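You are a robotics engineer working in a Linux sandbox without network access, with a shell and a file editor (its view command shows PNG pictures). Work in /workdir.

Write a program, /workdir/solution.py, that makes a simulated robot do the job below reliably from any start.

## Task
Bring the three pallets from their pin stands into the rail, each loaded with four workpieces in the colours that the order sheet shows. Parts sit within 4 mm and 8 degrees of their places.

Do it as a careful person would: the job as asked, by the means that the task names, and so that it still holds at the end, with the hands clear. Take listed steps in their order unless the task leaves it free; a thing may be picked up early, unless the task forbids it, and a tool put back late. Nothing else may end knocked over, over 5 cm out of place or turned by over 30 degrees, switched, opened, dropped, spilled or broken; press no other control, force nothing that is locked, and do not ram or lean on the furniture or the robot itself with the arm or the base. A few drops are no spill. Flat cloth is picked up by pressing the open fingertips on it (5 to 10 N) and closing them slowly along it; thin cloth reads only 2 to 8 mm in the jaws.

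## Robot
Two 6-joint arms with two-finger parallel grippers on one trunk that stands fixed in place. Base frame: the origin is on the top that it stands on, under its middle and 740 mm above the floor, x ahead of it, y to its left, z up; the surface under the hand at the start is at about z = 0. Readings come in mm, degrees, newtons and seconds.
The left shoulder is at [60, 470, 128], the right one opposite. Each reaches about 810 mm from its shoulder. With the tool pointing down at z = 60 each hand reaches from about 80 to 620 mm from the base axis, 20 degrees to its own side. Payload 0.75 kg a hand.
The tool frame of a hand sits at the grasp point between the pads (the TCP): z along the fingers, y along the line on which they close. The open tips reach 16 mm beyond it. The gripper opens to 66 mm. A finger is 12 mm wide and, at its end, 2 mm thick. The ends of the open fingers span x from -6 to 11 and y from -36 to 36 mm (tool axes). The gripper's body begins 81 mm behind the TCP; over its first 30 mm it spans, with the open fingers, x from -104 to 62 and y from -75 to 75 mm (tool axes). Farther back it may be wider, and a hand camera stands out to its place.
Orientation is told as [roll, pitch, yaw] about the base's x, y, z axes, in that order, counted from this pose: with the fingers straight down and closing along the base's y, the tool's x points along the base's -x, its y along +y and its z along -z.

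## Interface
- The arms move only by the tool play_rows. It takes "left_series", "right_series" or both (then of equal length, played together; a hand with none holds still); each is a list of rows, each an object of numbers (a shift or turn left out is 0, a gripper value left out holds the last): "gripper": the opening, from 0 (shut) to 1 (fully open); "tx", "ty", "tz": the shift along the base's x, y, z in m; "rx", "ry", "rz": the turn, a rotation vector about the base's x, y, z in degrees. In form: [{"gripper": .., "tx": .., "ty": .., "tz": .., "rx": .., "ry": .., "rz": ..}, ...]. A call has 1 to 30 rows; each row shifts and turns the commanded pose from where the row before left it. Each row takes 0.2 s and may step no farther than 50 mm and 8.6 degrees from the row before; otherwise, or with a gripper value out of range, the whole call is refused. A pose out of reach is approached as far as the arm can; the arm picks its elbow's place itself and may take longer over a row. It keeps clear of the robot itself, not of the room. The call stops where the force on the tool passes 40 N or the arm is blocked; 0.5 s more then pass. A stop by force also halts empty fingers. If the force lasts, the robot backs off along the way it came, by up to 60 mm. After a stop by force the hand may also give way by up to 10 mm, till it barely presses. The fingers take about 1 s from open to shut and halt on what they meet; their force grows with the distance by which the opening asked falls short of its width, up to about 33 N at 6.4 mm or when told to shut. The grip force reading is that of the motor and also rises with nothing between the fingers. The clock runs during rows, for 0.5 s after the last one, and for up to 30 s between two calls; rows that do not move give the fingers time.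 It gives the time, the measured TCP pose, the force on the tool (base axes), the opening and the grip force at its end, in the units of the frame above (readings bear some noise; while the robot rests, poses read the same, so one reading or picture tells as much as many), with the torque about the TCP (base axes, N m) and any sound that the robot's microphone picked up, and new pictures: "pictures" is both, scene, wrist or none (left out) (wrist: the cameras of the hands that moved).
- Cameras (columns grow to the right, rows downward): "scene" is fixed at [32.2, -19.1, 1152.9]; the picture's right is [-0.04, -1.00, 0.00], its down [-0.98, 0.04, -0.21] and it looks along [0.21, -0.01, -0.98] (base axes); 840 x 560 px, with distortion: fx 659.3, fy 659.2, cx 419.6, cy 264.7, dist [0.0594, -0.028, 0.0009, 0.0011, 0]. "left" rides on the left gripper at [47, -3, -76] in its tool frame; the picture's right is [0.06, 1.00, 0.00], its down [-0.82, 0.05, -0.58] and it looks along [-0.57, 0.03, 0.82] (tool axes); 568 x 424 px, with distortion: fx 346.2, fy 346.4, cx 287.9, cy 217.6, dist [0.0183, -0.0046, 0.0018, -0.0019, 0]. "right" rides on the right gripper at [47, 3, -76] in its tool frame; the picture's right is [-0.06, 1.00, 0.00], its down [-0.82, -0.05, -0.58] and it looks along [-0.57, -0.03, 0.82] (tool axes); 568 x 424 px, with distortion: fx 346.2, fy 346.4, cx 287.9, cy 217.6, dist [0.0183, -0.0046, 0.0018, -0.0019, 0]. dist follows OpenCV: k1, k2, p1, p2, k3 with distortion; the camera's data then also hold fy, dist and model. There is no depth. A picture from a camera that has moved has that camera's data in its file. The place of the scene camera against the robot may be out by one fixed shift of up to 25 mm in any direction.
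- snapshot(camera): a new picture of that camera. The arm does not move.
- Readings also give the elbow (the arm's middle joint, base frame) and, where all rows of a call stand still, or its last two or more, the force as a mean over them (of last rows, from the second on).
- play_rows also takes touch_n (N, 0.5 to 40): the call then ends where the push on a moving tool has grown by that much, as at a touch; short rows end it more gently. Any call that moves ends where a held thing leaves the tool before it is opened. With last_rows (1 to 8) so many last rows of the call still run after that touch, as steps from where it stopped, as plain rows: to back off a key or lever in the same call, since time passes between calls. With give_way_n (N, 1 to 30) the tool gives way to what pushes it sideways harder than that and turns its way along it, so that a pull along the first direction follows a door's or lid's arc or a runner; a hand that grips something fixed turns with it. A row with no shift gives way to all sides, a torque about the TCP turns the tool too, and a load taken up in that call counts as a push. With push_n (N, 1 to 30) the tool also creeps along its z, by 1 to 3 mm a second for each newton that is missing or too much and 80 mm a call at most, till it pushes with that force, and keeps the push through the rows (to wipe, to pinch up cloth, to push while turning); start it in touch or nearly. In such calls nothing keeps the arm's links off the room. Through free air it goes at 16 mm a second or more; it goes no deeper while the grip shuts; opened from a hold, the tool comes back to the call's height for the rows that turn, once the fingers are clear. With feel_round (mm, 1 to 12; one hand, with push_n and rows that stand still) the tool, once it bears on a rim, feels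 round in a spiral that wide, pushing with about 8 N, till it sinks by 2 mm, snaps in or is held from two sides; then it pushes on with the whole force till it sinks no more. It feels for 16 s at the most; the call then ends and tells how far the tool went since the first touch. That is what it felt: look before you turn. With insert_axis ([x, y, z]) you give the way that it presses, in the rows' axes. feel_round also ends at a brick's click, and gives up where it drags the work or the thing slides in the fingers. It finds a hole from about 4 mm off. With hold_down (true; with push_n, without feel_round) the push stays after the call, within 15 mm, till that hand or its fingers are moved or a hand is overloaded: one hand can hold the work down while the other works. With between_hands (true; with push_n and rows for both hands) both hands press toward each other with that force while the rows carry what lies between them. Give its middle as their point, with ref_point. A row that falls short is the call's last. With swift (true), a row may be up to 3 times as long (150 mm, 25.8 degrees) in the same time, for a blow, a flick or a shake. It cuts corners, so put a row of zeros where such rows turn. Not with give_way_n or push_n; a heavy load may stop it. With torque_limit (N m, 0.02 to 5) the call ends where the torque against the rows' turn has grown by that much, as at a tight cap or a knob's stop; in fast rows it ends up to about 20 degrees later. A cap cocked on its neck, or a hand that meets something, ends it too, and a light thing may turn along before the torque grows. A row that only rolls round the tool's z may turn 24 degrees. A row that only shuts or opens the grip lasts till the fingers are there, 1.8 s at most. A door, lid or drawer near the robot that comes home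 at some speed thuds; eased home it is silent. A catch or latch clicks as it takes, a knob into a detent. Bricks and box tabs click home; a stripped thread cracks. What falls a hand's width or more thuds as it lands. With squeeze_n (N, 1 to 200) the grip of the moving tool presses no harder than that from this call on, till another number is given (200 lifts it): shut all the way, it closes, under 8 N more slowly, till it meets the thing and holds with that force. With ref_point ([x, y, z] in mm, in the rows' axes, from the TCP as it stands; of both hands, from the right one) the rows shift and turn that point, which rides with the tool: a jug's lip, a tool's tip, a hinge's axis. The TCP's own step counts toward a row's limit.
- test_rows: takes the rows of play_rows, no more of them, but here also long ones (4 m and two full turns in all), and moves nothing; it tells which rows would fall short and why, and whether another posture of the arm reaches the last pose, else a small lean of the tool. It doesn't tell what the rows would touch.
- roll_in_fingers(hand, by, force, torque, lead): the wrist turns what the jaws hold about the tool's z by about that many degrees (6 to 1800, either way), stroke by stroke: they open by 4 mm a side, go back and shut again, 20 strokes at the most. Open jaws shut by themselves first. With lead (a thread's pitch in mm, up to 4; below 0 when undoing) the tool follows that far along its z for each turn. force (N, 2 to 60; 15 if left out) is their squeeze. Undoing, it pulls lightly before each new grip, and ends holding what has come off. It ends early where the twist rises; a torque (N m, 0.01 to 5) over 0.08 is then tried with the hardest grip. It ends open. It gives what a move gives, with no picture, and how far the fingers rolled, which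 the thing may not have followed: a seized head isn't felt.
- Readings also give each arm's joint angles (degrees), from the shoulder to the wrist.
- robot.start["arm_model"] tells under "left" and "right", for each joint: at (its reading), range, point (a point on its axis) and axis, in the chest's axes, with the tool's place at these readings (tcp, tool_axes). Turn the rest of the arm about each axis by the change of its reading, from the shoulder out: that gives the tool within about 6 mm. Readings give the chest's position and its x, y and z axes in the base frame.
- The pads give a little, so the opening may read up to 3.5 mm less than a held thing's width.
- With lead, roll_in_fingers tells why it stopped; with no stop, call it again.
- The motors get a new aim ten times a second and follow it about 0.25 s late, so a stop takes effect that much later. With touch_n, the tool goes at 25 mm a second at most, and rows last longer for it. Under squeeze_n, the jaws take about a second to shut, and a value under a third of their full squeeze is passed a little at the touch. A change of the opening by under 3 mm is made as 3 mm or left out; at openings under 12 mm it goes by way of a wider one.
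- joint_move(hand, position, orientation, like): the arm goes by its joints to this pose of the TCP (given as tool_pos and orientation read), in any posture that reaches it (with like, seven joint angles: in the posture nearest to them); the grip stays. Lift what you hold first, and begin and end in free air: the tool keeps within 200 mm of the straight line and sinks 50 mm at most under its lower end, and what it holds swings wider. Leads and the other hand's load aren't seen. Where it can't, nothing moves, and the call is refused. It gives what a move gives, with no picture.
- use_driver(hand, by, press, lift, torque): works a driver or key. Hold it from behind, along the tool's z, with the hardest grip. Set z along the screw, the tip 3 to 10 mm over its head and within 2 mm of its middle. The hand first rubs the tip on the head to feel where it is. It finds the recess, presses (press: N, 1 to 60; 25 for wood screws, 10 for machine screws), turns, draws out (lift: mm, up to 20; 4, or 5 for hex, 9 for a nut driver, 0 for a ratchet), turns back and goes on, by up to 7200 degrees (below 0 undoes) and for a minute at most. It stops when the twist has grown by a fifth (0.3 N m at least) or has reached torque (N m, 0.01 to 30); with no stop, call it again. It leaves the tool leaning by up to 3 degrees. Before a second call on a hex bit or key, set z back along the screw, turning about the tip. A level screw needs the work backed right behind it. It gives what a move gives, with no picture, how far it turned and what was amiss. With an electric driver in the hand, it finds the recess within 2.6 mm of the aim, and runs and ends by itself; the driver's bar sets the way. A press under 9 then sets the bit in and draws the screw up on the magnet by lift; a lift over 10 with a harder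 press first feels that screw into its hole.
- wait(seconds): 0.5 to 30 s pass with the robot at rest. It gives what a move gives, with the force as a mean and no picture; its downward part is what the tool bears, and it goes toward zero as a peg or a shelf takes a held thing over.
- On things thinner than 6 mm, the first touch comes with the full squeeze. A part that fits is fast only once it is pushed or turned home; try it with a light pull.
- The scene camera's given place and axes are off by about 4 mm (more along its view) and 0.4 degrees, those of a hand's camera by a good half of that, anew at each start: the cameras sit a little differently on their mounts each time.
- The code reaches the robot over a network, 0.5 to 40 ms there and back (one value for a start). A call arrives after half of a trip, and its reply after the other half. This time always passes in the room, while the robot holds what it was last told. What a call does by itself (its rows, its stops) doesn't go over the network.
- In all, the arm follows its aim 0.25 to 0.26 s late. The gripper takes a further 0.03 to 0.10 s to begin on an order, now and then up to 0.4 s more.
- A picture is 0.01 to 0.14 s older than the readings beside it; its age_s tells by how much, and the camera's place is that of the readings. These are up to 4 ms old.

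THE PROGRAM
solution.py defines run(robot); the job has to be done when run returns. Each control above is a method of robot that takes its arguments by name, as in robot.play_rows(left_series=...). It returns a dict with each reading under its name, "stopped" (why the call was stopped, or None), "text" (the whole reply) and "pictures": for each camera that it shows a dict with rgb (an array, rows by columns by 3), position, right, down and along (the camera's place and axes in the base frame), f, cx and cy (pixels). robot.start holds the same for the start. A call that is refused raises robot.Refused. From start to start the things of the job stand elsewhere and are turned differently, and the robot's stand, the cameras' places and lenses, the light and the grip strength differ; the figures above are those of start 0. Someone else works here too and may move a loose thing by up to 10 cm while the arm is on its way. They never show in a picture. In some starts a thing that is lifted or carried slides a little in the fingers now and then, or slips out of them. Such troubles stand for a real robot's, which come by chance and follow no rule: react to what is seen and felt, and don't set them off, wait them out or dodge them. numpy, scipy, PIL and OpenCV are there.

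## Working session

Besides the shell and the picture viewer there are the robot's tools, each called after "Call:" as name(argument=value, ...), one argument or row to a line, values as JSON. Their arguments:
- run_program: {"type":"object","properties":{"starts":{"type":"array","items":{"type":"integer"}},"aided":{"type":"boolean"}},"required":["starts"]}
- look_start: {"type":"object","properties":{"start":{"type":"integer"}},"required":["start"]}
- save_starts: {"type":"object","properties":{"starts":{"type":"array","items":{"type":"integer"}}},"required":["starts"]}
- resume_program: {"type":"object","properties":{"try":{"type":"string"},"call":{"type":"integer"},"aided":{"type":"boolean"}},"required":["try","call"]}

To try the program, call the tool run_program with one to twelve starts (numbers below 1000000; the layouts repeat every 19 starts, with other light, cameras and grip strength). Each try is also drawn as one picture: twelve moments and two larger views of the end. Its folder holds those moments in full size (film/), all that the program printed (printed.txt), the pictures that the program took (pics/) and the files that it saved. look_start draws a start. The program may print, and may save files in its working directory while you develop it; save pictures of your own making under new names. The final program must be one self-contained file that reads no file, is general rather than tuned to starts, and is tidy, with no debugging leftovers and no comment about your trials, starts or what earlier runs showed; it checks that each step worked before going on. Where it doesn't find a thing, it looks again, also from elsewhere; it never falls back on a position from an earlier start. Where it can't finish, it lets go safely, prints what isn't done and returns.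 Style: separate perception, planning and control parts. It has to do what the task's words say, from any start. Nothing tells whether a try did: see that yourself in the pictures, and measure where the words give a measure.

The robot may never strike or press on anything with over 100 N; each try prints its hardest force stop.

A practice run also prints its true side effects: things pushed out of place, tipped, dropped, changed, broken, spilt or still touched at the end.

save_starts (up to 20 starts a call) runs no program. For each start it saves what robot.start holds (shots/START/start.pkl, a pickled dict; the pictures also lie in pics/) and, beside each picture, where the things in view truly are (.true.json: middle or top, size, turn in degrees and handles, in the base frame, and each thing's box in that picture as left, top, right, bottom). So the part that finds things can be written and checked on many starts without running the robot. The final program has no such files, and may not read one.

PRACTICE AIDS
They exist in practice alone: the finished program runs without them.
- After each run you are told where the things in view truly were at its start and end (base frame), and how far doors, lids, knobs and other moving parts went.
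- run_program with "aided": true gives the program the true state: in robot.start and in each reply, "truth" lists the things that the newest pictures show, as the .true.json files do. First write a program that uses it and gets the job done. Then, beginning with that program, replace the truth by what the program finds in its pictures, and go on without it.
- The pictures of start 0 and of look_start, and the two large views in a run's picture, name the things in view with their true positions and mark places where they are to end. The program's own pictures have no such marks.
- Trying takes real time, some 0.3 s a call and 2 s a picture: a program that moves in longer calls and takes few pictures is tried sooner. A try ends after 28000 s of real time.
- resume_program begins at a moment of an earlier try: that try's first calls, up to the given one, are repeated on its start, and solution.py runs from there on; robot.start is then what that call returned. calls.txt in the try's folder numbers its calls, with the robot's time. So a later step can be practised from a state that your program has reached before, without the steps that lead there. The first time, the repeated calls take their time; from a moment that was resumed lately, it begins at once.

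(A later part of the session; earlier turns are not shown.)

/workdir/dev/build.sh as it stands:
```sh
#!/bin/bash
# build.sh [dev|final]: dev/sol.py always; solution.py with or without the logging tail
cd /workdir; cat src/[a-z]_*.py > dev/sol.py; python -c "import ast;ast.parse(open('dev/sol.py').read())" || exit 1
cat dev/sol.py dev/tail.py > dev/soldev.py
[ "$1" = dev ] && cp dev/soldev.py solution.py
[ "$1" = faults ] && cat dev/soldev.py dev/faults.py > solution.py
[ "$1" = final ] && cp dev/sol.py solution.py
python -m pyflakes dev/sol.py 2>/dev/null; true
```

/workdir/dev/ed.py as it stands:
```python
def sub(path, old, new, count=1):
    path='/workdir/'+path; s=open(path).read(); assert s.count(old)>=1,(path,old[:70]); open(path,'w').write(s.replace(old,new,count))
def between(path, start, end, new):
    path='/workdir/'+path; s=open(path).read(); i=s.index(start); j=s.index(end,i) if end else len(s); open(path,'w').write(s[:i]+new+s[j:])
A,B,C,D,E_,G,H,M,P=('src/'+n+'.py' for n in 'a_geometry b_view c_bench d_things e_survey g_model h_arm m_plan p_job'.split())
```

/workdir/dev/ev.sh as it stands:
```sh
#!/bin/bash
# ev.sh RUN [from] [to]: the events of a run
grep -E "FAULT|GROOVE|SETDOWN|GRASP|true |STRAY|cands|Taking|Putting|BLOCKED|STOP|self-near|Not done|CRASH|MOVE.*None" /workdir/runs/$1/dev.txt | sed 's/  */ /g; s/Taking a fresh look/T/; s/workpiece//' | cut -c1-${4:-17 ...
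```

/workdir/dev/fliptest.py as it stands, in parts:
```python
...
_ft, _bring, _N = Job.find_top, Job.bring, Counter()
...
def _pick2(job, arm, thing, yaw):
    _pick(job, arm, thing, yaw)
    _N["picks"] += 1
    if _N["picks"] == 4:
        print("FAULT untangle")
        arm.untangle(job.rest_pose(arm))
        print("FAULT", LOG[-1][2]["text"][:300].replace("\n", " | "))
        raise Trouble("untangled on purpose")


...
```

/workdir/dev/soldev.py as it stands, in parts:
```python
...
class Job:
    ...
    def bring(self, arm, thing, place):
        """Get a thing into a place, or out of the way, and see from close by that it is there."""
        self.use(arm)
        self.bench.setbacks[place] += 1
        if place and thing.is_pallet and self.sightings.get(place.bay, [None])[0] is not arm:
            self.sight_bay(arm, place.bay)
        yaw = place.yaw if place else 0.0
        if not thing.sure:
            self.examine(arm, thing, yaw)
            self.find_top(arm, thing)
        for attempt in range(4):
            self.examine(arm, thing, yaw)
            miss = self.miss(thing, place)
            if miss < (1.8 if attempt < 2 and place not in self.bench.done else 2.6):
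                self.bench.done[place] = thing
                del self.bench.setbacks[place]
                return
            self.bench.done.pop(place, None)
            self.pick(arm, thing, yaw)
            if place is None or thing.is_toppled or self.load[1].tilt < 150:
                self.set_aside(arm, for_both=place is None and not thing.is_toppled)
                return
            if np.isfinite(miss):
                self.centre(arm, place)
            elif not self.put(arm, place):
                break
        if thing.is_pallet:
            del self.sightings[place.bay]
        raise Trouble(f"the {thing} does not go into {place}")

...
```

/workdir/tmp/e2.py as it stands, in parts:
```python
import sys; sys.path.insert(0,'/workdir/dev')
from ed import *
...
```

Call:
run_program(
  starts=[38],
  aided=true,
)

```text
start 38: the program ran to its end; ended at 97 s after 27 calls; force stops 0; side effects: none; picture: runs/013_start38/film.png
truly, at the start (base frame, mm): practice pallet middle [410.0, 235.0, 82.0], turned -90.0 degrees; practice pallet middle [410.0, 75.0, 82.0], turned -90.0 degrees; practice pallet middle [410.0, -85.0, 82.0], turned -90.0 degrees; tall red workpiece middle [329.0, 421.0, 19.0], turned 79.0 degrees; tall silver workpiece middle [274.0, 504.0, 19.0], turned 79.0 degrees; tall red workpiece middle [315.0, 353.0, 19.0], turned 79.0 degrees; tall black workpiece middle [246.0, 366.0, 19.0], turned 79.0 degrees; tall silver workpiece middle [343.0, 490.0, 19.0], turned 79.0 degrees; tall black workpiece middle [411.0, -295.0, 19.0], turned 73.0 degrees; tall black workpiece middle [260.0, 435.0, 19.0], turned 79.0 degrees; tall silver workpiece middle [364.0, -208.0, 19.0], turned 73.0 degrees; tall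 black workpiece middle [390.0, -362.0, 19.0], turned 73.0 degrees; tall red workpiece middle [323.0, -342.0, 19.0], turned 73.0 degrees; tall silver workpiece middle [431.0, -228.0, 19.0], turned 73.0 degrees; tall red workpiece middle [344.0, -275.0, 19.0], turned 73.0 degrees; green supply tray middle [377.0, -285.0, 7.0], turned -107.0 degrees
truly, at the end (base frame, mm): practice pallet middle [410.0, 235.0, 82.0], turned -90.0 degrees; practice pallet middle [410.0, 75.0, 82.0], turned -90.0 degrees; practice pallet middle [410.0, -85.0, 82.0], turned -90.0 degrees; tall red workpiece middle [329.0, 421.0, 19.0], turned 79.0 degrees; tall silver workpiece middle [274.0, 504.0, 19.0], turned 79.0 degrees; tall red workpiece middle [315.0, 353.0, 19.0], turned 79.0 degrees; tall black workpiece middle [246.0, 366.0, 19.0], turned 79.0 degrees; tall silver workpiece middle [343.0, 490.0, 19.0], turned 79.0 degrees; tall black workpiece middle [411.0, -295.0, 19.0], turned 73.0 degrees; tall black workpiece middle [260.0, 435.0, 19.0], turned 79.0 degrees; tall silver workpiece middle [364.0, -208.0, 19.0], turned 73.0 degrees; tall black workpiece middle [390.0, -362.0, 19.0], turned 73.0 degrees; tall red workpiece middle [323.0, -342.0, 19.0], turned 73.0 degrees; tall silver workpiece middle [431.0, -228.0, 19.0], turned 73.0 degrees; tall red workpiece middle [344.0, -275.0, 19.0], turned 73.0 degrees; blue supply tray middle [294.0, 428.0, 7.0], turned -101.0 degrees
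t: 42.3 | left_tool_pos: [301.6, 558.8, 225.8] | left_orientation: [-0.4, 0.7, 0.3] | left_wrist_force: [6.2, 1.8, 2.9] | left_moment: [-0.06, 0.07, 0.09] | left_finger_gap: 66.0 | left_grasp_force: 0.1 | left_joint angles: [-20.3, -18.7, 0.0, 109.8, 0.1, 89.8, -20.0] | left_elbow: [23.0, 456.0, 431.2] | right_tool_pos: [297.6, -560.3, 231.2] | right_orientation: [0.0, 0.2, -0.1] | right_wrist_force: [1.4, 0.3, 0.4] | right_moment: [0.01, -0.02, -0.05] | right_finger_gap: 66.0 | right_grasp_force: 0.1 | right_joint angles: [-20.8, -19.7, 0.0, 109.6, -0.1, 90.3, -20.8] | right_elbow: [17.9, -454.0, 431.1] | chest position: [-0.0, 0.1, 127.9] | chest axes: [[1.0, 0.0, 0.0], [0.0, 1.0, 0.0], [0.0, 0.0, 1.0]]
t: 83.4 | left_tool_pos: [296.0, 554.8, 227.4] | left_orientation: [-0.5, 2.5, 0.8] | left_wrist_force: [-0.6, -0.8, -0.3] | left_moment: [-0.02, -0.04, 0.07] | left_finger_gap: 66.0 | left_grasp_force: 0.0 | left_joint angles: [-19.5, -18.8, 0.0, 109.6, -0.3, 91.7, -18.7] | left_elbow: [22.0, 457.2, 431.0] | right_tool_pos: [301.3, -558.6, 225.8] | right_orientation: [0.6, 1.0, -0.1] | right_wrist_force: [5.9, -0.7, 3.5] | right_moment: [0.07, 0.04, -0.08] | right_finger_gap: 66.0 | right_grasp_force: 0.0 | right_joint angles: [-20.3, -18.5, 0.0, 109.7, 0.2, 90.0, -20.2] | right_elbow: [24.0, -456.9, 430.9] | chest position: [-0.0, 0.1, 127.9] | chest axes: [[1.0, -0.0001, 0.0], [0.0001, 1.0, 0.0], [0.0, 0.0, 1.0]]
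real 386 cpu 14 calls 28 looks 7
```

```bash
cd /workdir; grep " mv " runs/013_start38/dev.txt | cut -c1-120
```

```text
[1 t3]    mv survey l [ 300.0  560.0  230.0] left [ 2.1  1.9  0.6] rot 0.7 gap 66.0 
[2 t5]    mv survey r [ 300.0 -560.0  230.0] left [ 0.1 -0.2 -1.9] rot 0.0 gap 66.0 
[4 t16]    mv travel l [ 214.0  201.0  188.0] left [-1.4 -4.9  3.8] rot 1.7 gap 66.0 
[6 t23]    mv travel l [ 239.0  261.0  163.0] left [-0.2  2.5 -4.2] rot 0.3 gap 66.0 
[8 t29]    mv travel l [ 239.0  341.0  163.0] left [ 1.7 -0.4 -0.8] rot 2.4 gap 66.0 
[10 t36]    mv travel l [ 299.0  177.0  123.0] left [-0.0  2.7  8.8] rot 2.6 gap 66.0 
[13 t47]    mv travel l [ 299.0  177.0  123.0] left [ 5.4 -1.6  4.2] rot 1.8 gap 66.0 
[14 t50]    mv travel l [ 329.0  377.0  123.0] left [-0.9  0.0 -3.8] rot 1.3 gap 66.0 
[15 t53]    mv travel l [ 300.0  560.0  230.0] left [-3.4  1.6  2.4] rot 1.5 gap 66.0 
[16 t59]    mv travel r [214.0 -47.0 188.0] left [-0.3  1.3  6.9] rot 1.5 gap 66.0 
[18 t65]    mv travel r [ 239.0 -107.0  163.0] left [-0.7 -1.1 -1.4] rot 1.0 gap 66.0 
[20 t72]    mv travel r [ 239.0 -187.0  163.0] left [-1.4  2.3 -2.7] rot 1.4 gap 66.0 
[22 t78]    mv travel r [299.0 -23.0 123.0] left [ 0.1 -2.6  4.5] rot 1.1 gap 66.0 
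[25 t89]    mv travel r [299.0 -23.0 123.0] left [ 2.3  4.9  8.8] rot 1.5 gap 66.0 
[26 t92]    mv travel r [ 329.0 -223.0  123.0] left [-1.6 -2.6 -6.4] rot 0.7 gap 66.0 
[27 t97]    mv travel r [ 300.0 -560.0  230.0] left [ 0.3 -4.7 -1.5] rot 2.1 gap 66.0 
```

```bash
cd /workdir; dev/build.sh dev
```

```text
(no output)
```

Call:
run_program(
  starts=[9,10,11],
)

```text
start 9: the program ran to its end; ended at 744 s after 417 calls; force stops 0; side effects: none; picture: runs/014_start9/film.png
truly, at the start (base frame, mm): practice pallet middle [410.0, 185.0, 82.0], turned -90.0 degrees; practice pallet middle [410.0, 25.0, 82.0], turned -90.0 degrees; practice pallet middle [410.0, -135.0, 82.0], turned -90.0 degrees; tall red workpiece middle [378.0, 438.0, 19.0], turned 108.0 degrees; tall silver workpiece middle [290.0, 483.0, 19.0], turned 108.0 degrees; tall red workpiece middle [399.0, 371.0, 19.0], turned 108.0 degrees; tall black workpiece middle [332.0, 350.0, 19.0], turned 108.0 degrees; tall silver workpiece middle [357.0, 504.0, 19.0], turned 108.0 degrees; tall black workpiece middle [272.0, -335.0, 19.0], turned 72.0 degrees; tall black workpiece middle [311.0, 417.0, 19.0], turned 108.0 degrees; tall silver workpiece middle [227.0, -247.0, 19.0], turned 72.0 degrees; tall black workpiece middle [250.0, -402.0, 19.0], turned 72.0 degrees; tall red workpiece middle [184.0, -380.0, 19.0], turned 72.0 degrees; tall silver workpiece middle [294.0, -269.0, 19.0], turned 72.0 degrees; tall red workpiece middle [205.0, -314.0, 19.0], turned 72.0 degrees; green supply tray middle [239.0, -324.0, 7.0], turned -108.0 degrees
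truly, at the end (base frame, mm): practice pallet middle [259.0, 149.0, 31.0], turned -90.0 degrees; practice pallet middle [261.0, 24.0, 31.0], turned -90.0 degrees; practice pallet middle [260.0, -99.0, 31.0], turned -90.0 degrees; tall red workpiece middle [232.0, 175.0, 21.0], turned 108.0 degrees; tall silver workpiece middle [232.0, 122.0, 21.0], turned 108.0 degrees; tall red workpiece middle [286.0, 175.0, 21.0], turned 107.0 degrees; tall black workpiece middle [288.0, 52.0, 21.0], turned 108.0 degrees; tall silver workpiece middle [234.0, 51.0, 21.0], turned 108.0 degrees; tall black workpiece middle [233.0, -3.0, 21.0], turned 72.0 degrees; tall black workpiece middle [286.0, 123.0, 21.0], turned 108.0 degrees; tall silver workpiece middle [288.0, -2.0, 21.0], turned 119.0 degrees; tall black workpiece middle [232.0, -71.0, 21.0], turned 72.0 degrees; tall red workpiece middle [233.0, -125.0, 21.0], turned 66.0 degrees; tall silver workpiece middle [287.0, -72.0, 21.0], turned 72.0 degrees; tall red workpiece middle [286.0, -126.0, 21.0], turned 72.0 degrees; blue supply tray middle [344.0, 427.0, 7.0], turned -72.0 degrees
Taking a fresh look: stopped in row 9 (right hand): the held thing left the tool; the commanded pose is now the measured
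Taking a fresh look: the silver piece does not go into the back right pocket of the middle bay
All three pallets are in the rail, loaded as the sheet shows.
real 1052 cpu 47 calls 418 looks 70

start 10: the program ran to its end; ended at 659 s after 362 calls; force stops 0; side effects: none; picture: runs/014_start10/film.png
truly, at the start (base frame, mm): practice pallet middle [410.0, 185.0, 82.0], turned -90.0 degrees; practice pallet middle [410.0, 25.0, 82.0], turned -90.0 degrees; practice pallet middle [410.0, -135.0, 82.0], turned -90.0 degrees; tall red workpiece middle [337.0, 395.0, 19.0], turned 92.0 degrees; tall silver workpiece middle [265.0, 463.0, 19.0], turned 92.0 degrees; tall red workpiece middle [339.0, 325.0, 19.0], turned 92.0 degrees; tall black workpiece middle [269.0, 323.0, 19.0], turned 92.0 degrees; tall silver workpiece middle [335.0, 465.0, 19.0], turned 92.0 degrees; tall black workpiece middle [390.0, -336.0, 19.0], turned 113.0 degrees; tall black workpiece middle [267.0, 393.0, 19.0], turned 92.0 degrees; tall silver workpiece middle [298.0, -299.0, 19.0], turned 113.0 degrees; tall black workpiece middle [417.0, -400.0, 19.0], turned 113.0 degrees; tall red workpiece middle [353.0, -428.0, 19.0], turned 113.0 degrees; tall silver workpiece middle [363.0, -271.0, 19.0], turned 113.0 degrees; tall red workpiece middle [326.0, -363.0, 19.0], turned 113.0 degrees; green centre cap middle [435.0, -755.0, 8.0], turned -90.0 degrees
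truly, at the end (base frame, mm): practice pallet middle [261.0, 148.0, 31.0], turned -90.0 degrees; practice pallet middle [260.0, 25.0, 31.0], turned -90.0 degrees; practice pallet middle [261.0, -99.0, 31.0], turned -90.0 degrees; tall red workpiece middle [234.0, 175.0, 21.0], turned 92.0 degrees; tall silver workpiece middle [234.0, 122.0, 21.0], turned 92.0 degrees; tall red workpiece middle [288.0, 176.0, 21.0], turned 92.0 degrees; tall black workpiece middle [287.0, 53.0, 21.0], turned 93.0 degrees; tall silver workpiece middle [233.0, 53.0, 21.0], turned 92.0 degrees; tall black workpiece middle [235.0, -3.0, 21.0], turned 113.0 degrees; tall black workpiece middle [287.0, 123.0, 21.0], turned 91.0 degrees; tall silver workpiece middle [288.0, -73.0, 21.0], turned 113.0 degrees; tall black workpiece middle [234.0, -72.0, 21.0], turned 113.0 degrees; tall red workpiece middle [288.0, -127.0, 21.0], turned 112.0 degrees; tall silver workpiece middle [287.0, -3.0, 21.0], turned 113.0 degrees; tall red workpiece middle [234.0, -127.0, 21.0], turned 113.0 degrees; blue supply tray middle [302.0, 394.0, 7.0], turned -88.0 degrees
Taking a fresh look: stopped in row 8 (right hand): the held thing left the tool; the commanded pose is now the measured
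All three pallets are in the rail, loaded as the sheet shows.
real 997 cpu 39 calls 363 looks 66

start 11: the program ran to its end; ended at 651 s after 367 calls; force stops 0; side effects: none; picture: runs/014_start11/film.png
truly, at the start (base frame, mm): practice pallet middle [410.0, 185.0, 82.0], turned -90.0 degrees; practice pallet middle [410.0, 25.0, 82.0], turned -90.0 degrees; practice pallet middle [410.0, -135.0, 82.0], turned -90.0 degrees; tall red workpiece middle [406.0, 402.0, 19.0], turned 109.0 degrees; tall silver workpiece middle [316.0, 445.0, 19.0], turned 109.0 degrees; tall red workpiece middle [429.0, 336.0, 19.0], turned 109.0 degrees; tall black workpiece middle [363.0, 313.0, 19.0], turned 109.0 degrees; tall silver workpiece middle [383.0, 468.0, 19.0], turned 109.0 degrees; tall black workpiece middle [314.0, -316.0, 19.0], turned 122.0 degrees; tall black workpiece middle [340.0, 379.0, 19.0], turned 109.0 degrees; tall silver workpiece middle [218.0, -293.0, 19.0], turned 122.0 degrees; tall black workpiece middle [351.0, -376.0, 19.0], turned 122.0 degrees; tall red workpiece middle [292.0, -413.0, 19.0], turned 122.0 degrees; tall silver workpiece middle [278.0, -257.0, 19.0], turned 122.0 degrees; tall red workpiece middle [255.0, -353.0, 19.0], turned 122.0 degrees; green centre cap middle [435.0, -755.0, 8.0], turned -90.0 degrees
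truly, at the end (base frame, mm): practice pallet middle [259.0, 146.0, 31.0], turned -90.0 degrees; practice pallet middle [260.0, 24.0, 31.0], turned -90.0 degrees; practice pallet middle [260.0, -100.0, 31.0], turned -90.0 degrees; tall red workpiece middle [231.0, 172.0, 21.0], turned 109.0 degrees; tall silver workpiece middle [233.0, 119.0, 21.0], turned 111.0 degrees; tall red workpiece middle [286.0, 172.0, 21.0], turned 109.0 degrees; tall black workpiece middle [287.0, 51.0, 21.0], turned 109.0 degrees; tall silver workpiece middle [233.0, 51.0, 21.0], turned 109.0 degrees; tall black workpiece middle [233.0, -74.0, 21.0], turned 122.0 degrees; tall black workpiece middle [286.0, 119.0, 21.0], turned 109.0 degrees; tall silver workpiece middle [288.0, -3.0, 21.0], turned 122.0 degrees; tall black workpiece middle [233.0, -3.0, 21.0], turned 121.0 degrees; tall red workpiece middle [287.0, -128.0, 21.0], turned 122.0 degrees; tall silver workpiece middle [288.0, -74.0, 21.0], turned 121.0 degrees; tall red workpiece middle [234.0, -126.0, 21.0], turned 121.0 degrees; blue supply tray middle [373.0, 391.0, 7.0], turned -71.0 degrees
All three pallets are in the rail, loaded as the sheet shows.
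real 870 cpu 34 calls 368 looks 64
```

```bash
cd /workdir; ls runs/014_start11 runs/014_start11/film | head -40; grep -nE "MOVE .*pallet|miss .*pallet|bay \[|BLOCKED|cal sight|mv centre" runs/014_start11/dev.txt | cut -c1-150
```

```text
runs/014_start11:
calls.txt
dev.txt
film
film.png
log.pkl
looks.pkl
pics
printed.txt
solution.py

runs/014_start11/film:
00_0s.png
01_22s.png
02_58s.png
03_81s.png
04_118s.png
05_159s.png
06_221s.png
07_279s.png
08_389s.png
09_484s.png
10_632s.png
11_651s.png
19:[3 t6] MOVE left pallet [ 402.0  191.7   53.7] -> the left bay
20:[3 t6] MOVE left pallet [ 402.0  191.7   53.7] -> the left bay
23:[5 t16]    bay [ 260.2  147.5    3.0] expected [ 252.2  155.0    3.0]
34:[11 t34]    bay [ 260.2  154.1    3.0] expected [ 252.2  155.0    3.0]
35:[11 t34]    cal sight_bay True [ 0.0  0.9  0.0] [ 0.0  0.0  0.0] /10
40:[13 t38]   miss inf pallet [ 402.0  191.4   55.2]
69:[37 t72]   miss 0.93 pallet [ 251.8  155.6    3.1]
70:[37 t72] MOVE left pallet [ 402.0   32.0   53.9] -> the middle bay
74:[39 t76]    bay [ 261.2   32.3    3.0] expected [ 252.2   31.0    3.0]
75:[39 t76]    cal sight_bay True [ 0.0 -1.3  0.0] [ 0.0  0.0  0.0] /10
79:[41 t79]   miss inf pallet [ 402.1   30.7   54.9]
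106:[63 t112]   miss 2.35 pallet [ 250.0   32.3    2.9]
111:[68 t121]    mv centre l [ 255.3   31.7   49.5] left [ 0.6 -2.1  2.5] rot 0.6 gap 15.0 
113:[70 t124]    mv centre l [ 255.3   31.7   46.5] left [-0.1  0.2 -0.1] rot 0.3 gap 15.0 F [-0.2, -3.1, 3.4]
120:[74 t129]   miss 0.25 pallet [ 252.3   31.5    3.0]
121:[74 t129] MOVE right pallet [ 402.3 -127.8   53.3] -> the right bay
125:[77 t141]    bay [260.2 -98.7   3.0] expected [252.2 -93.0   3.0]
136:[83 t160]    bay [262.2 -91.9   3.0] expected [252.2 -93.0   3.0]
137:[83 t160]    cal sight_bay True [ 0.0 -1.1  0.0] [ 0.0  0.0  0.0] /10
142:[85 t163]   miss inf pallet [ 402.2 -129.9   53.9]
167:[105 t193]   miss 1.40 pallet [252.2 -94.1   3.2]
544:[345 t606] BLOCKED
569:[360 t629]   miss 2.51 pallet [ 250.7  153.2    3.0]
574:[362 t633]   miss 1.08 pallet [ 252.5   30.9    3.6]
580:[365 t645]   miss 1.97 pallet [252.1 -94.6   3.6]
```

```bash
cd /workdir; dev/ev.sh 014_start9 1 99 160; echo; dev/ev.sh 014_start10 1 99 160; echo; dev/ev.sh 014_start11 1 99 160
```

```text
[118] STOP stopped in row 9 (right hand): the held thing left the tool; the commanded pose is now the measured one ['stopped in row 9 (right hand): the held thi
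T: stopped in row 9 (right hand): the held thing left the tool; the commanded pose is now the measured one
[256 t454] GROOVE 0.144 [ 172.8 -377.6 20.1] tilt 1 view 61
[256 t454] GROOVE 0.029 [ 172.8 -377.6 20.1] tilt 179 view 119
T: the silver piece does not go into the back right pocket of the middle bay
[376 t653] SETDOWN silver piece was 0 [ 115.0 -175.0 15.3] tilt 1 tool yaw 0 slant 8 cpu 0.0

[143] STOP stopped in row 8 (right hand): the held thing left the tool; the commanded pose is now the measured one ['stopped in row 8 (right hand): the held thi
T: stopped in row 8 (right hand): the held thing left the tool; the commanded pose is now the measured one
[275 t492] GROOVE 0.105 [ 350.8 -436.4 21.7] tilt 1 view 69
[275 t492] GROOVE 0.010 [ 350.8 -436.4 21.7] tilt 179 view 111

[345 t606] BLOCKED
```

```bash
cd /workdir; for r in runs/00[6-9]* runs/010* runs/014*; do [ -f $r/dev.txt ] && echo $r $(grep -E "miss [0-9.]+ pallet" $r/dev.txt | sed -E 's/\[([0-9]+) .*miss ([0-9.]+).*/\1:\2/' | tr '\n' ' '); done; sed -n '/MOVE right silver.*back right pocket of the middle/,$p' runs/014_start9/dev.txt | grep -v " cal \| look " | sed -n 1,42p | cut -c1-140
```

```text
runs/009_start1 123:1.35 149:0.78
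runs/009_start13 33:0.80 57:1.58 90:1.77 462:0.53 464:3.77 477:1.59 480:1.44
runs/009_start17 34:0.77 59:0.75 94:1.01 396:0.64 398:1.12 401:0.81
runs/009_start2 29:4.62 45:0.61 78:0.97 101:0.46 353:0.52 356:0.59 358:0.90
runs/009_start4 33:1.03 60:1.67 92:0.32 336:0.99 338:1.86 352:0.78 355:1.21
runs/009_start7 32:1.42 62:1.24 85:1.64 338:1.24 341:1.87 356:1.92 369:1.53 371:1.64
runs/009_start8 36:0.90 59:0.28 91:0.88 390:1.22 392:0.53 395:1.39
runs/010_start0 53:1.31 95:0.93 127:0.49
runs/010_start13 60:1.48 109:0.60 145:1.64
runs/010_start4 52:0.91 100:0.52 565:1.65 799:2.11 801:3.82 813:0.96 816:2.18
runs/014_start10 34:0.68 63:1.12 95:0.55 355:0.89 357:1.01 360:0.98
runs/014_start11 37:0.93 63:2.35 74:0.25 105:1.40 360:2.51 362:1.08 365:1.97
runs/014_start9 34:0.98 62:2.01 76:1.23 108:0.91 410:1.12 412:0.58 415:0.89
[366 t633] MOVE right silver [ 214.0 -244.8   18.3] -> the back right pocket of the middle bay
[367 t635]    mv travel r [222.9  -2.8  90.8] left [ 0.1 -1.6 -0.7] rot 0.2 gap 65.8 
[368 t640]    mv travel r [ 216.1 -246.9   85.3] left [ 0.4 -1.8 -3.1] rot 0.8 gap 65.8 
[369 t640]    fit locate_piece [ 215.1 -247.6   16.9] yaw -0.0 tilt 0.4 sup 0.71 seen 1.00 cpu 0.0
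[369 t640]    colour silver 0.55
[369 t640]   miss inf silver [ 215.1 -247.6   16.9]
[370 t642]    mv pick r [ 217.2 -249.8   66.9] left [ 0.2  0.2 -1.2] rot 0.3 gap 53.8 
[371 t644]    mv pick r [ 217.2 -249.8   54.9] left [-0.4 -0.5  0.0] rot 0.2 gap 53.8 
[372 t646]    mv creep r [ 217.2 -249.8   33.9] left [-0.2  0.4  0.5] rot 0.2 gap 53.8 F [0.2, 0.4, 3.1]
[373 t647]    grip 0 39.2
[374 t649]    mv travel r [ 217.4 -250.2  105.3] left [ 0.2  1.0 -0.5] rot 0.3 gap 39.2 
[375 t653]    mv travel r [288.2 -16.0 105.0] left [-2.7  0.8  6.4] rot 0.6 gap 39.2 
[376 t653]    held_thing measure_load [-1.3 -0.5 19.6] yaw -44.9 tilt 171.2 sup 0.75 seen 0.78 cpu 0.1
Taking a fresh look: the silver piece does not go into the back right pocket of the middle bay
[376 t653]   SETDOWN silver piece was 0 [ 115.0 -175.0   15.3] tilt 1 tool yaw 0 slant 8 cpu 0.0
[377 t655]    mv travel r [290.9 -16.7 111.4] left [ 0.6 -0.4  2.0] rot 0.4 gap 39.2 
[378 t658]    mv travel r [ 116.4 -174.5   79.9] left [-0.8  1.4 -1.3] rot 0.5 gap 39.2 
[379 t660]    mv set_aside r [ 116.4 -174.5   54.9] left [-0.5 -0.2 -1.5] rot 0.6 gap 39.2 
[380 t662]    mv set_aside r [ 116.4 -174.5   44.9] left [ 0.5  0.2 -0.0] rot 0.2 gap 39.2 F [0.7, 0.7, 2.6]
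[381 t663]    mv creep r [ 115.9 -174.7   39.9] left [ 0.4  0.6  0.2] rot 0.1 gap 39.2 F [0.6, 0.7, 2.6]
[382 t664]    mv creep r [ 115.5 -175.3   34.7] left [ 0.4  0.6 -0.2] rot 0.1 gap 39.2 F [0.3, 0.0, 2.5]
[383 t665]    grip 54 54.0
[384 t667]    mv travel r [ 114.5 -176.0   90.7] left [ 0.9 -0.4 -2.4] rot 0.5 gap 54.0 
[385 t672]    mv travel r [ 300.0 -560.0  230.0] left [-2.0 -3.9  1.2] rot 1.3 gap 66.1 
[386 t672] SURVEY cpu 4.3 rail [ 247.4   26.0    3.0] sheet [ 493.5   78.2    6.6] order rbrsbssbsrbr done 14
      loose silver [ 110.2 -173.7   18.4] yaw 0 tilt 0 shade 0.70
[386 t672] MOVE right silver [ 110.2 -173.7   18.4] -> the back right pocket of the middle bay
[386 t672] MOVE right silver [ 110.2 -173.7   18.4] -> the back right pocket of the middle bay
[387 t682]    mv travel r [ 112.3 -175.8   85.4] left [-4.5  0.5 -0.9] rot 1.0 gap 66.1 
[388 t682]    fit locate_piece [ 110.7 -176.9   15.3] yaw 0.0 tilt 0.2 sup 0.81 seen 1.00 cpu 0.0
[388 t682]    colour silver 0.51
[388 t682]   miss inf silver [ 110.7 -176.9   15.3]
[389 t684]    mv pick r [ 112.8 -179.0   65.3] left [ 0.0 -0.1 -0.4] rot 0.2 gap 54.0 
[390 t686]    mv pick r [ 112.8 -179.0   53.3] left [ 0.3  0.1 -0.6] rot 0.2 gap 54.0 
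[391 t688]    mv creep r [ 112.8 -179.0   32.3] left [-0.1 -0.0 -0.6] rot 0.2 gap 54.0 F [-1.8, 1.3, 3.4]
[392 t689]    grip 0 39.2
[393 t691]    mv travel r [ 113.2 -178.7  106.2] left [-0.5  0.4 -0.6] rot 0.8 gap 39.2 
[394 t694]    mv travel r [287.8 -15.7 106.1] left [ 1.0 -1.2  5.3] rot 1.0 gap 39.2 
[395 t695]    held_thing measure_load [ 3.1 -0.3 16.9] yaw -45.0 tilt 178.4 sup 0.78 seen 0.71 cpu 0.1
[395 t695]    settle_pallet measure_pocket [ 248.2   24.4    3.3] yaw 0.2 tilt 0.0 sup 0.85 seen 0.47 cpu 0.0
[396 t697]    mv lower r [277.3  -4.2  66.6] left [ 2.1 -1.2 -0.9] rot 0.6 gap 39.2 
[397 t699]    mv lower r [277.3  -4.2  59.6] left [ 1.1  0.6  2.1] rot 0.5 gap 39.2 
```

```bash
cd /workdir; python - <<'E'
import sys; sys.path.insert(0,'/workdir/dev')
from ed import *
sub(P,"if miss < (1.8 if attempt < 2 and place not in self.bench.done else 2.6):","if miss < (1.9 if attempt < 2 else 2.7):")
sub('dev/fliptest.py','if _N["picks"] == 4:','if _N["picks"] == 4 and job.bench.rail[1] > 50:')
E
dev/build.sh dev; cat dev/soldev.py dev/fliptest.py > solution.py
```

```text
(no output)
```

Call:
run_program(
  starts=[57,49,29],
  aided=true,
)

```text
start 57: the program ran to its end; ended at 1484 s after 764 calls; force stops 0; side effects: none; picture: runs/015_start57/film.png
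truly, at the start (base frame, mm): practice pallet middle [410.0, 235.0, 82.0], turned -90.0 degrees; practice pallet middle [410.0, 75.0, 82.0], turned -90.0 degrees; practice pallet middle [410.0, -85.0, 82.0], turned -90.0 degrees; tall red workpiece middle [329.0, 421.0, 19.0], turned 79.0 degrees; tall silver workpiece middle [274.0, 504.0, 19.0], turned 79.0 degrees; tall red workpiece middle [315.0, 353.0, 19.0], turned 79.0 degrees; tall black workpiece middle [246.0, 366.0, 19.0], turned 79.0 degrees; tall silver workpiece middle [343.0, 490.0, 19.0], turned 79.0 degrees; tall black workpiece middle [411.0, -295.0, 19.0], turned 73.0 degrees; tall black workpiece middle [260.0, 435.0, 19.0], turned 79.0 degrees; tall silver workpiece middle [364.0, -208.0, 19.0], turned 73.0 degrees; tall black workpiece middle [390.0, -362.0, 19.0], turned 73.0 degrees; tall red workpiece middle [323.0, -342.0, 19.0], turned 73.0 degrees; tall silver workpiece middle [431.0, -228.0, 19.0], turned 73.0 degrees; tall red workpiece middle [344.0, -275.0, 19.0], turned 73.0 degrees; green supply tray middle [377.0, -285.0, 7.0], turned -107.0 degrees
truly, at the end (base frame, mm): practice pallet middle [259.0, 198.0, 31.0], turned -90.0 degrees; practice pallet middle [262.0, 74.0, 31.0], turned -90.0 degrees; practice pallet middle [260.0, -49.0, 31.0], turned -90.0 degrees; tall red workpiece middle [232.0, 225.0, 21.0], turned 79.0 degrees; tall silver workpiece middle [231.0, 171.0, 21.0], turned 79.0 degrees; tall red workpiece middle [287.0, 226.0, 21.0], turned 79.0 degrees; tall black workpiece middle [289.0, 102.0, 21.0], turned 79.0 degrees; tall silver workpiece middle [233.0, 101.0, 21.0], turned 79.0 degrees; tall black workpiece middle [233.0, -22.0, 21.0], turned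 73.0 degrees; tall black workpiece middle [286.0, 171.0, 21.0], turned 79.0 degrees; tall silver workpiece middle [287.0, -22.0, 21.0], turned 73.0 degrees; tall black workpiece middle [234.0, 47.0, 21.0], turned -81.0 degrees; tall red workpiece middle [234.0, -76.0, 21.0], turned 27.0 degrees; tall silver workpiece middle [289.0, 48.0, 21.0], turned 73.0 degrees; tall red workpiece middle [287.0, -77.0, 21.0], turned 73.0 degrees; blue supply tray middle [294.0, 428.0, 7.0], turned -101.0 degrees
Taking a fresh look: untangled on purpose
Taking a fresh look: there is no clear way for the right hand
Taking a fresh look: there is no clear way for the left hand
All three pallets are in the rail, loaded as the sheet shows.
real 1852 cpu 94 calls 765 looks 148

start 49: the program ran to its end; ended at 1722 s after 798 calls; force stops 108, the hardest at 62 N; side effects: none; picture: runs/015_start49/film.png
truly, at the start (base frame, mm): practice pallet middle [410.0, 185.0, 82.0], turned -90.0 degrees; practice pallet middle [410.0, 25.0, 82.0], turned -90.0 degrees; practice pallet middle [410.0, -135.0, 82.0], turned -90.0 degrees; tall red workpiece middle [406.0, 402.0, 19.0], turned 109.0 degrees; tall silver workpiece middle [317.0, 445.0, 19.0], turned 109.0 degrees; tall red workpiece middle [429.0, 336.0, 19.0], turned 109.0 degrees; tall black workpiece middle [363.0, 313.0, 19.0], turned 109.0 degrees; tall silver workpiece middle [383.0, 468.0, 19.0], turned 109.0 degrees; tall black workpiece middle [314.0, -316.0, 19.0], turned 122.0 degrees; tall black workpiece middle [340.0, 379.0, 19.0], turned 109.0 degrees; tall silver workpiece middle [218.0, -294.0, 19.0], turned 122.0 degrees; tall silver workpiece middle [277.0, -257.0, 19.0],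 turned 122.0 degrees; tall red workpiece middle [255.0, -353.0, 19.0], turned 122.0 degrees; order sheet middle [612.0, 9.0, 133.0], turned -90.0 degrees; blue supply tray middle [373.0, 390.0, 7.0], turned -71.0 degrees; green supply tray middle [284.0, -335.0, 7.0], turned -58.0 degrees
truly, at the end (base frame, mm): practice pallet middle [259.0, 148.0, 31.0], turned -90.0 degrees; practice pallet middle [260.0, 26.0, 31.0], turned -90.0 degrees; practice pallet middle [261.0, -100.0, 31.0], turned -90.0 degrees; tall red workpiece middle [233.0, 176.0, 21.0], turned 110.0 degrees; tall silver workpiece middle [244.0, 300.0, 20.0], turned 105.0 degrees; tall red workpiece middle [286.0, 174.0, 21.0], turned 109.0 degrees; tall black workpiece middle [363.0, 313.0, 19.0], turned 109.0 degrees; tall silver workpiece middle [234.0, 52.0, 21.0], turned 110.0 degrees; tall black workpiece middle [233.0, -73.0, 21.0], turned 122.0 degrees; tall black workpiece middle [460.0, 590.0, 15.0], turned 72.0 degrees; tall silver workpiece middle [218.0, -293.0, 19.0], turned 122.0 degrees; tall black workpiece middle [349.0, -376.0, 19.0], turned 126.0 degrees; tall red workpiece middle [288.0, -127.0, 21.0], turned 121.0 degrees; tall silver workpiece middle [287.0, -73.0, 21.0], turned 122.0 degrees; tall red workpiece middle [234.0, -127.0, 21.0], turned 44.0 degrees; blue supply tray middle [373.0, 390.0, 7.0], turned -71.0 degrees
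ing a fresh look: the left hand cannot be cleared away
Taking a fresh look: the left hand cannot be cleared away
Taking a fresh look: the left hand cannot be cleared away
Taking a fresh look: the left hand cannot be cleared away
Taking a fresh look: the left hand cannot be cleared away
Taking a fresh look: the left hand cannot be cleared away
Taking a fresh look: the left hand cannot be cleared away
Taking a fresh look: the left hand cannot be cleared away
Taking a fresh look: the left hand cannot be cleared away
Taking a fresh look: the left hand cannot be cleared away
Taking a fresh look: the left hand cannot be cleared away
Taking a fresh look: the left hand cannot be cleared away
Taking a fresh look: the left hand cannot be cleared away
Taking a fresh look: the left hand cannot be cleared away
Taking a fresh look: the left hand cannot be cleared away
Taking a fresh look: the left hand cannot be cleared away
Taking a fresh look: the left hand cannot be cleared away
Taking a fresh look: the left hand cannot be cleared away
Taking a fresh look: the left hand cannot be cleared away
Taking a fresh look: the left hand cannot be cleared away
Taking a fresh look: the left hand cannot be cleared away
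Taking a fresh look: the left hand cannot be cleared away
Taking a fresh look: the left hand cannot be cleared away
Taking a fresh look: the left hand cannot be cleared away
Taking a fresh look: the left hand cannot be cleared away
Taking a fresh look: the left hand cannot be cleared away
Taking a fresh look: the left hand cannot be cleared away
Taking a fresh look: the left hand cannot be cleared away
Taking a fresh look: the left hand cannot be cleared away
Taking a fresh look: stopped in row 15 (left hand): the force on the tool passed its limit at 40 N (the readings are fro
Taking a fresh look: stopped in row 15 (left hand): the force on the tool passed its limit at 40 N (the readings are fro
Taking a fresh look: stopped in row 15 (left hand): the force on the tool passed its limit at 40 N (the readings are fro
Taking a fresh look: stopped in row 9 (right hand): the held thing left the tool; the commanded pose is now the measured
Not done: black in the back right pocket of the left bay.
Not done: silver in the front right pocket of the left bay.
Not done: black in the back left pocket of the middle bay.
Not done: silver in the back right pocket of the middle bay.
Not done: black in the front right pocket of the middle bay.
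real 2172 cpu 160 calls 799 looks 129

start 29: the program ran to its end; ended at 2541 s after 1235 calls; force stops 0; side effects: none; picture: runs/015_start29/film.png
truly, at the start (base frame, mm): practice pallet middle [410.0, 185.0, 82.0], turned -90.0 degrees; practice pallet middle [410.0, 25.0, 82.0], turned -90.0 degrees; practice pallet middle [410.0, -135.0, 82.0], turned -90.0 degrees; tall red workpiece middle [337.0, 395.0, 19.0], turned 92.0 degrees; tall silver workpiece middle [265.0, 463.0, 19.0], turned 92.0 degrees; tall red workpiece middle [339.0, 325.0, 19.0], turned 92.0 degrees; tall black workpiece middle [269.0, 323.0, 19.0], turned 92.0 degrees; tall silver workpiece middle [335.0, 465.0, 19.0], turned 92.0 degrees; tall black workpiece middle [390.0, -336.0, 19.0], turned 113.0 degrees; tall black workpiece middle [267.0, 393.0, 19.0], turned 92.0 degrees; tall silver workpiece middle [298.0, -299.0, 19.0], turned 113.0 degrees; tall black workpiece middle [417.0, -400.0, 19.0], turned 113.0 degrees; tall red workpiece middle [353.0, -428.0, 19.0], turned 113.0 degrees; tall silver workpiece middle [363.0, -271.0, 19.0], turned 113.0 degrees; tall red workpiece middle [326.0, -363.0, 19.0], turned 113.0 degrees; green supply tray middle [358.0, -349.0, 7.0], turned -67.0 degrees
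truly, at the end (base frame, mm): practice pallet middle [261.0, 149.0, 31.0], turned -90.0 degrees; practice pallet middle [260.0, 27.0, 31.0], turned -90.0 degrees; practice pallet middle [260.0, -99.0, 31.0], turned -90.0 degrees; tall red workpiece middle [234.0, 176.0, 21.0], turned 97.0 degrees; tall silver workpiece middle [264.0, 463.0, 19.0], turned 92.0 degrees; tall red workpiece middle [288.0, 177.0, 21.0], turned 92.0 degrees; tall black workpiece middle [286.0, 55.0, 21.0], turned 92.0 degrees; tall silver workpiece middle [233.0, 53.0, 21.0], turned 92.0 degrees; tall black workpiece middle [234.0, -72.0, 21.0], turned 112.0 degrees; tall black workpiece middle [289.0, 122.0, 21.0], turned 92.0 degrees; tall silver workpiece middle [288.0, 0.0, 21.0], turned 37.0 degrees; tall black workpiece middle [234.0, -1.0, 21.0], turned 165.0 degrees; tall red workpiece middle [287.0, -127.0, 21.0], turned 113.0 degrees; tall silver workpiece middle [288.0, -72.0, 21.0], turned 113.0 degrees; tall red workpiece middle [234.0, -125.0, 21.0], turned 67.0 degrees; blue supply tray middle [302.0, 394.0, 7.0], turned -88.0 degrees
rm was blocked; the commanded pose is now the measured one
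Taking a fresh look: stopped in row 9 (left hand): the arm was blocked; the commanded pose is now the measured one
Taking a fresh look: stopped in row 9 (left hand): the arm was blocked; the commanded pose is now the measured one
Taking a fresh look: stopped in row 9 (left hand): the arm was blocked; the commanded pose is now the measured one
Taking a fresh look: stopped in row 9 (left hand): the arm was blocked; the commanded pose is now the measured one
Taking a fresh look: stopped in row 9 (left hand): the arm was blocked; the commanded pose is now the measured one
Taking a fresh look: stopped in row 9 (left hand): the arm was blocked (hand on something outside); the commanded pose i
Taking a fresh look: stopped in row 9 (left hand): the arm was blocked (hand on something outside); the commanded pose i
Taking a fresh look: stopped in row 9 (left hand): the arm was blocked; the commanded pose is now the measured one
Taking a fresh look: stopped in row 9 (left hand): the arm was blocked (hand on something outside); the commanded pose i
Taking a fresh look: stopped in row 9 (left hand): the arm was blocked (hand on something outside); the commanded pose i
Taking a fresh look: stopped in row 9 (left hand): the arm was blocked; the commanded pose is now the measured one
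Taking a fresh look: stopped in row 9 (left hand): the arm was blocked; the commanded pose is now the measured one
Taking a fresh look: stopped in row 9 (left hand): the arm was blocked; the commanded pose is now the measured one
Taking a fresh look: stopped in row 9 (left hand): the arm was blocked; the commanded pose is now the measured one
Taking a fresh look: stopped in row 9 (left hand): the arm was blocked; the commanded pose is now the measured one
Taking a fresh look: stopped in row 9 (left hand): the arm was blocked; the commanded pose is now the measured one
Taking a fresh look: stopped in row 9 (left hand): the arm was blocked (hand on something outside); the commanded pose i
Taking a fresh look: stopped in row 9 (left hand): the arm was blocked; the commanded pose is now the measured one
Taking a fresh look: stopped in row 9 (left hand): the arm was blocked (hand on something outside); the commanded pose i
Taking a fresh look: stopped in row 9 (left hand): the arm was blocked (hand on something outside); the commanded pose i
Not done: silver in the front right pocket of the left bay.
real 2808 cpu 257 calls 1236 looks 222
```

```bash
cd /workdir; dev/ev.sh 015_start49 1 999 150 | grep -v "GROOVE\|FAULT read\|FAULT inv" | head -22; n=$(grep -n -m1 STOP runs/015_start49/dev.txt | cut -d: -f1); sed -n "$((n-22)),$((n+8))p" runs/015_start49/dev.txt | grep -v " cal " | cut -c1-150
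```

```text
[110 t207] GRASP red piece tilt 180 tool yaw 45 slant 48 lean 132 skew -0 cpu 0.2
[115 t218] GRASP red piece tilt 180 tool yaw 45 slant 48 lean 132 skew -0 cpu 0.1
[119 t224] SETDOWN red piece was 180 [ 115.0 -200.0 23.0] tilt 76 tool yaw -0 slant 56 cpu 0.1
[129 t244] GRASP red piece tilt 90 tool yaw -1 slant 26 lean 64 skew 0 cpu 0.3
[135 t256] GRASP red piece tilt 89 tool yaw 0 slant 25 lean 64 skew 0 cpu 0.3
[138 t260] GRASP red piece tilt 88 tool yaw 0 slant 32 lean 56 skew 0 cpu 0.3
[142 t267] SETDOWN red piece was 88 [ 115.0 -200.0 15.0] tilt 0 tool yaw 0 slant 56 cpu 0.0
[183 t343] GRASP red piece tilt 180 tool yaw -0 slant 48 lean 132 skew 0 cpu 0.4
[186 t348] GRASP red piece tilt 180 tool yaw -0 slant 48 lean 132 skew 0 cpu 0.2
[190 t355] SETDOWN red piece was 180 [ 115.0 -200.0 22.4] tilt 101 tool yaw -0 slant 32 cpu 0.3
[198 t370] GRASP red piece tilt 90 tool yaw -1 slant 42 lean 48 skew 0 cpu 0.2
[204 t386] GRASP red piece tilt 89 tool yaw -1 slant 49 lean 40 skew 0 cpu 0.2
[207 t392] GRASP red piece tilt 90 tool yaw -1 slant 50 lean 40 skew 0 cpu 0.2
[211 t399] SETDOWN red piece was 90 [ 115.0 -200.0 15.0] tilt 0 tool yaw 15 slant 40 cpu 0.0
[212] STOP stopped in row 9 (right hand): the held thing left the tool; the commanded pose is now the measured one ['stopped in row 9 (right hand): th
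T: stopped in row 9 (right hand): the held thing left the tool; the commanded pose is now the measured one
[222 t429] GRASP silver piece tilt 180 tool yaw 45 slant 48 lean 132 skew -0 cpu 0.1
[226 t444] GRASP silver piece tilt 180 tool yaw 45 slant 48 lean 132 skew -0 cpu 0.1
[230 t450] SETDOWN silver piece was 180 [ 235.0 290.0 23.1] tilt 75 tool yaw 15 slant 56 cpu 0.1
[237 t466] GRASP silver piece tilt 90 tool yaw 15 slant 34 lean 56 skew 0 cpu 0.2
[243 t479] GRASP silver piece tilt 89 tool yaw 16 slant 33 lean 56 skew 0 cpu 0.2
[246 t484] GRASP silver piece tilt 89 tool yaw 16 slant 33 lean 56 skew 0 cpu 0.2
[201 t379]   look examine right cpu 0.0
[201 t379]    fit locate_piece [ 111.8 -199.7   21.4] yaw 179.4 tilt 89.1 sup 0.96 seen 1.00 cpu 0.0
[202 t380]    mv travel r [  69.7 -205.4   94.8] left [ 0.0 -0.6 -0.4] rot 0.4 gap 65.6 
[203 t385]    mv travel r [ 129.6 -199.7   73.6] left [-3.1 -0.7 -1.0] rot 2.2 gap 65.6 
[204 t386]   look find_top right cpu 0.0
[204 t386]    fit locate_piece [ 112.7 -200.7   20.0] yaw 179.5 tilt 92.5 sup 0.68 seen 1.00 cpu 0.0
[204 t386]   GROOVE 0.875 [ 112.7 -200.7   20.0] tilt 92 view 94
[204 t386]   GROOVE 0.003 [ 112.7 -200.7   20.0] tilt 88 view 86
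[204 t386] FAULT read red lying  true 90 told 89
[204 t386]   GRASP red piece tilt 89 tool yaw -1 slant 49 lean 40 skew 0 cpu 0.2
[205 t387]    mv travel r [ 132.6 -199.1   90.2] left [-0.4  1.7  0.2] rot 0.4 gap 65.6 
[206 t392]    mv travel r [  61.2 -198.8   62.3] left [-1.3  5.2  3.8] rot 2.9 gap 65.6 
[207 t392]   look examine right cpu 0.0
[207 t392]    fit locate_piece [ 111.5 -199.3   21.0] yaw 179.2 tilt 89.8 sup 0.95 seen 1.00 cpu 0.0
[207 t392]   miss inf red [ 111.5 -199.3   21.0]
[207 t392]   GRASP red piece tilt 90 tool yaw -1 slant 50 lean 40 skew 0 cpu 0.2
[208 t394]    mv pick r [  73.3 -198.4   50.4] left [ 0.0  0.7 -0.0] rot 0.3 gap 53.7 
[209 t396]    mv pick r [  82.5 -198.6   42.6] left [ 0.0  0.4 -0.2] rot 0.2 gap 53.7 
[210 t398]    mv creep r [  98.5 -199.0   29.1] left [ 0.0  1.3 -0.7] rot 0.3 gap 53.7 F [-1.7, 0.5, 3.0]
[211 t399]    grip 0 38.6
[211 t399]   SETDOWN red piece was 90 [ 115.0 -200.0   15.0] tilt 0 tool yaw 15 slant 40 cpu 0.0
[212] STOP stopped in row 9 (right hand): the held thing left the tool; the commanded pose is now the measured one ['stopped in row 9 (right hand): th
Taking a fresh look: stopped in row 9 (right hand): the held thing left the tool; the commanded pose is now the measured one
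[213 t408]    mv travel r [ 300.0 -560.0  230.0] left [ 2.0 -2.7  2.0] rot 1.8 gap 65.6 
[214 t408] SURVEY cpu 4.4 rail [ 252.1   16.0    3.0] sheet [ 508.9    0.2    5.7] order rbrsbssbsrbr done 3
      loose red [ 398.1  393.6   18.5] yaw 0 tilt 1 shade 0.66
      loose red [ 421.1  327.6   18.4] yaw 0 tilt 1 shade 0.68
      loose red [  79.8 -169.4   17.9] yaw -0 tilt 0 shade 0.58
      loose red [ 283.4 -420.2   20.1] yaw -0 tilt 1 shade 0.68
      loose black [ 343.2 -384.0   17.9] yaw -0 tilt 1 shade 0.14
```

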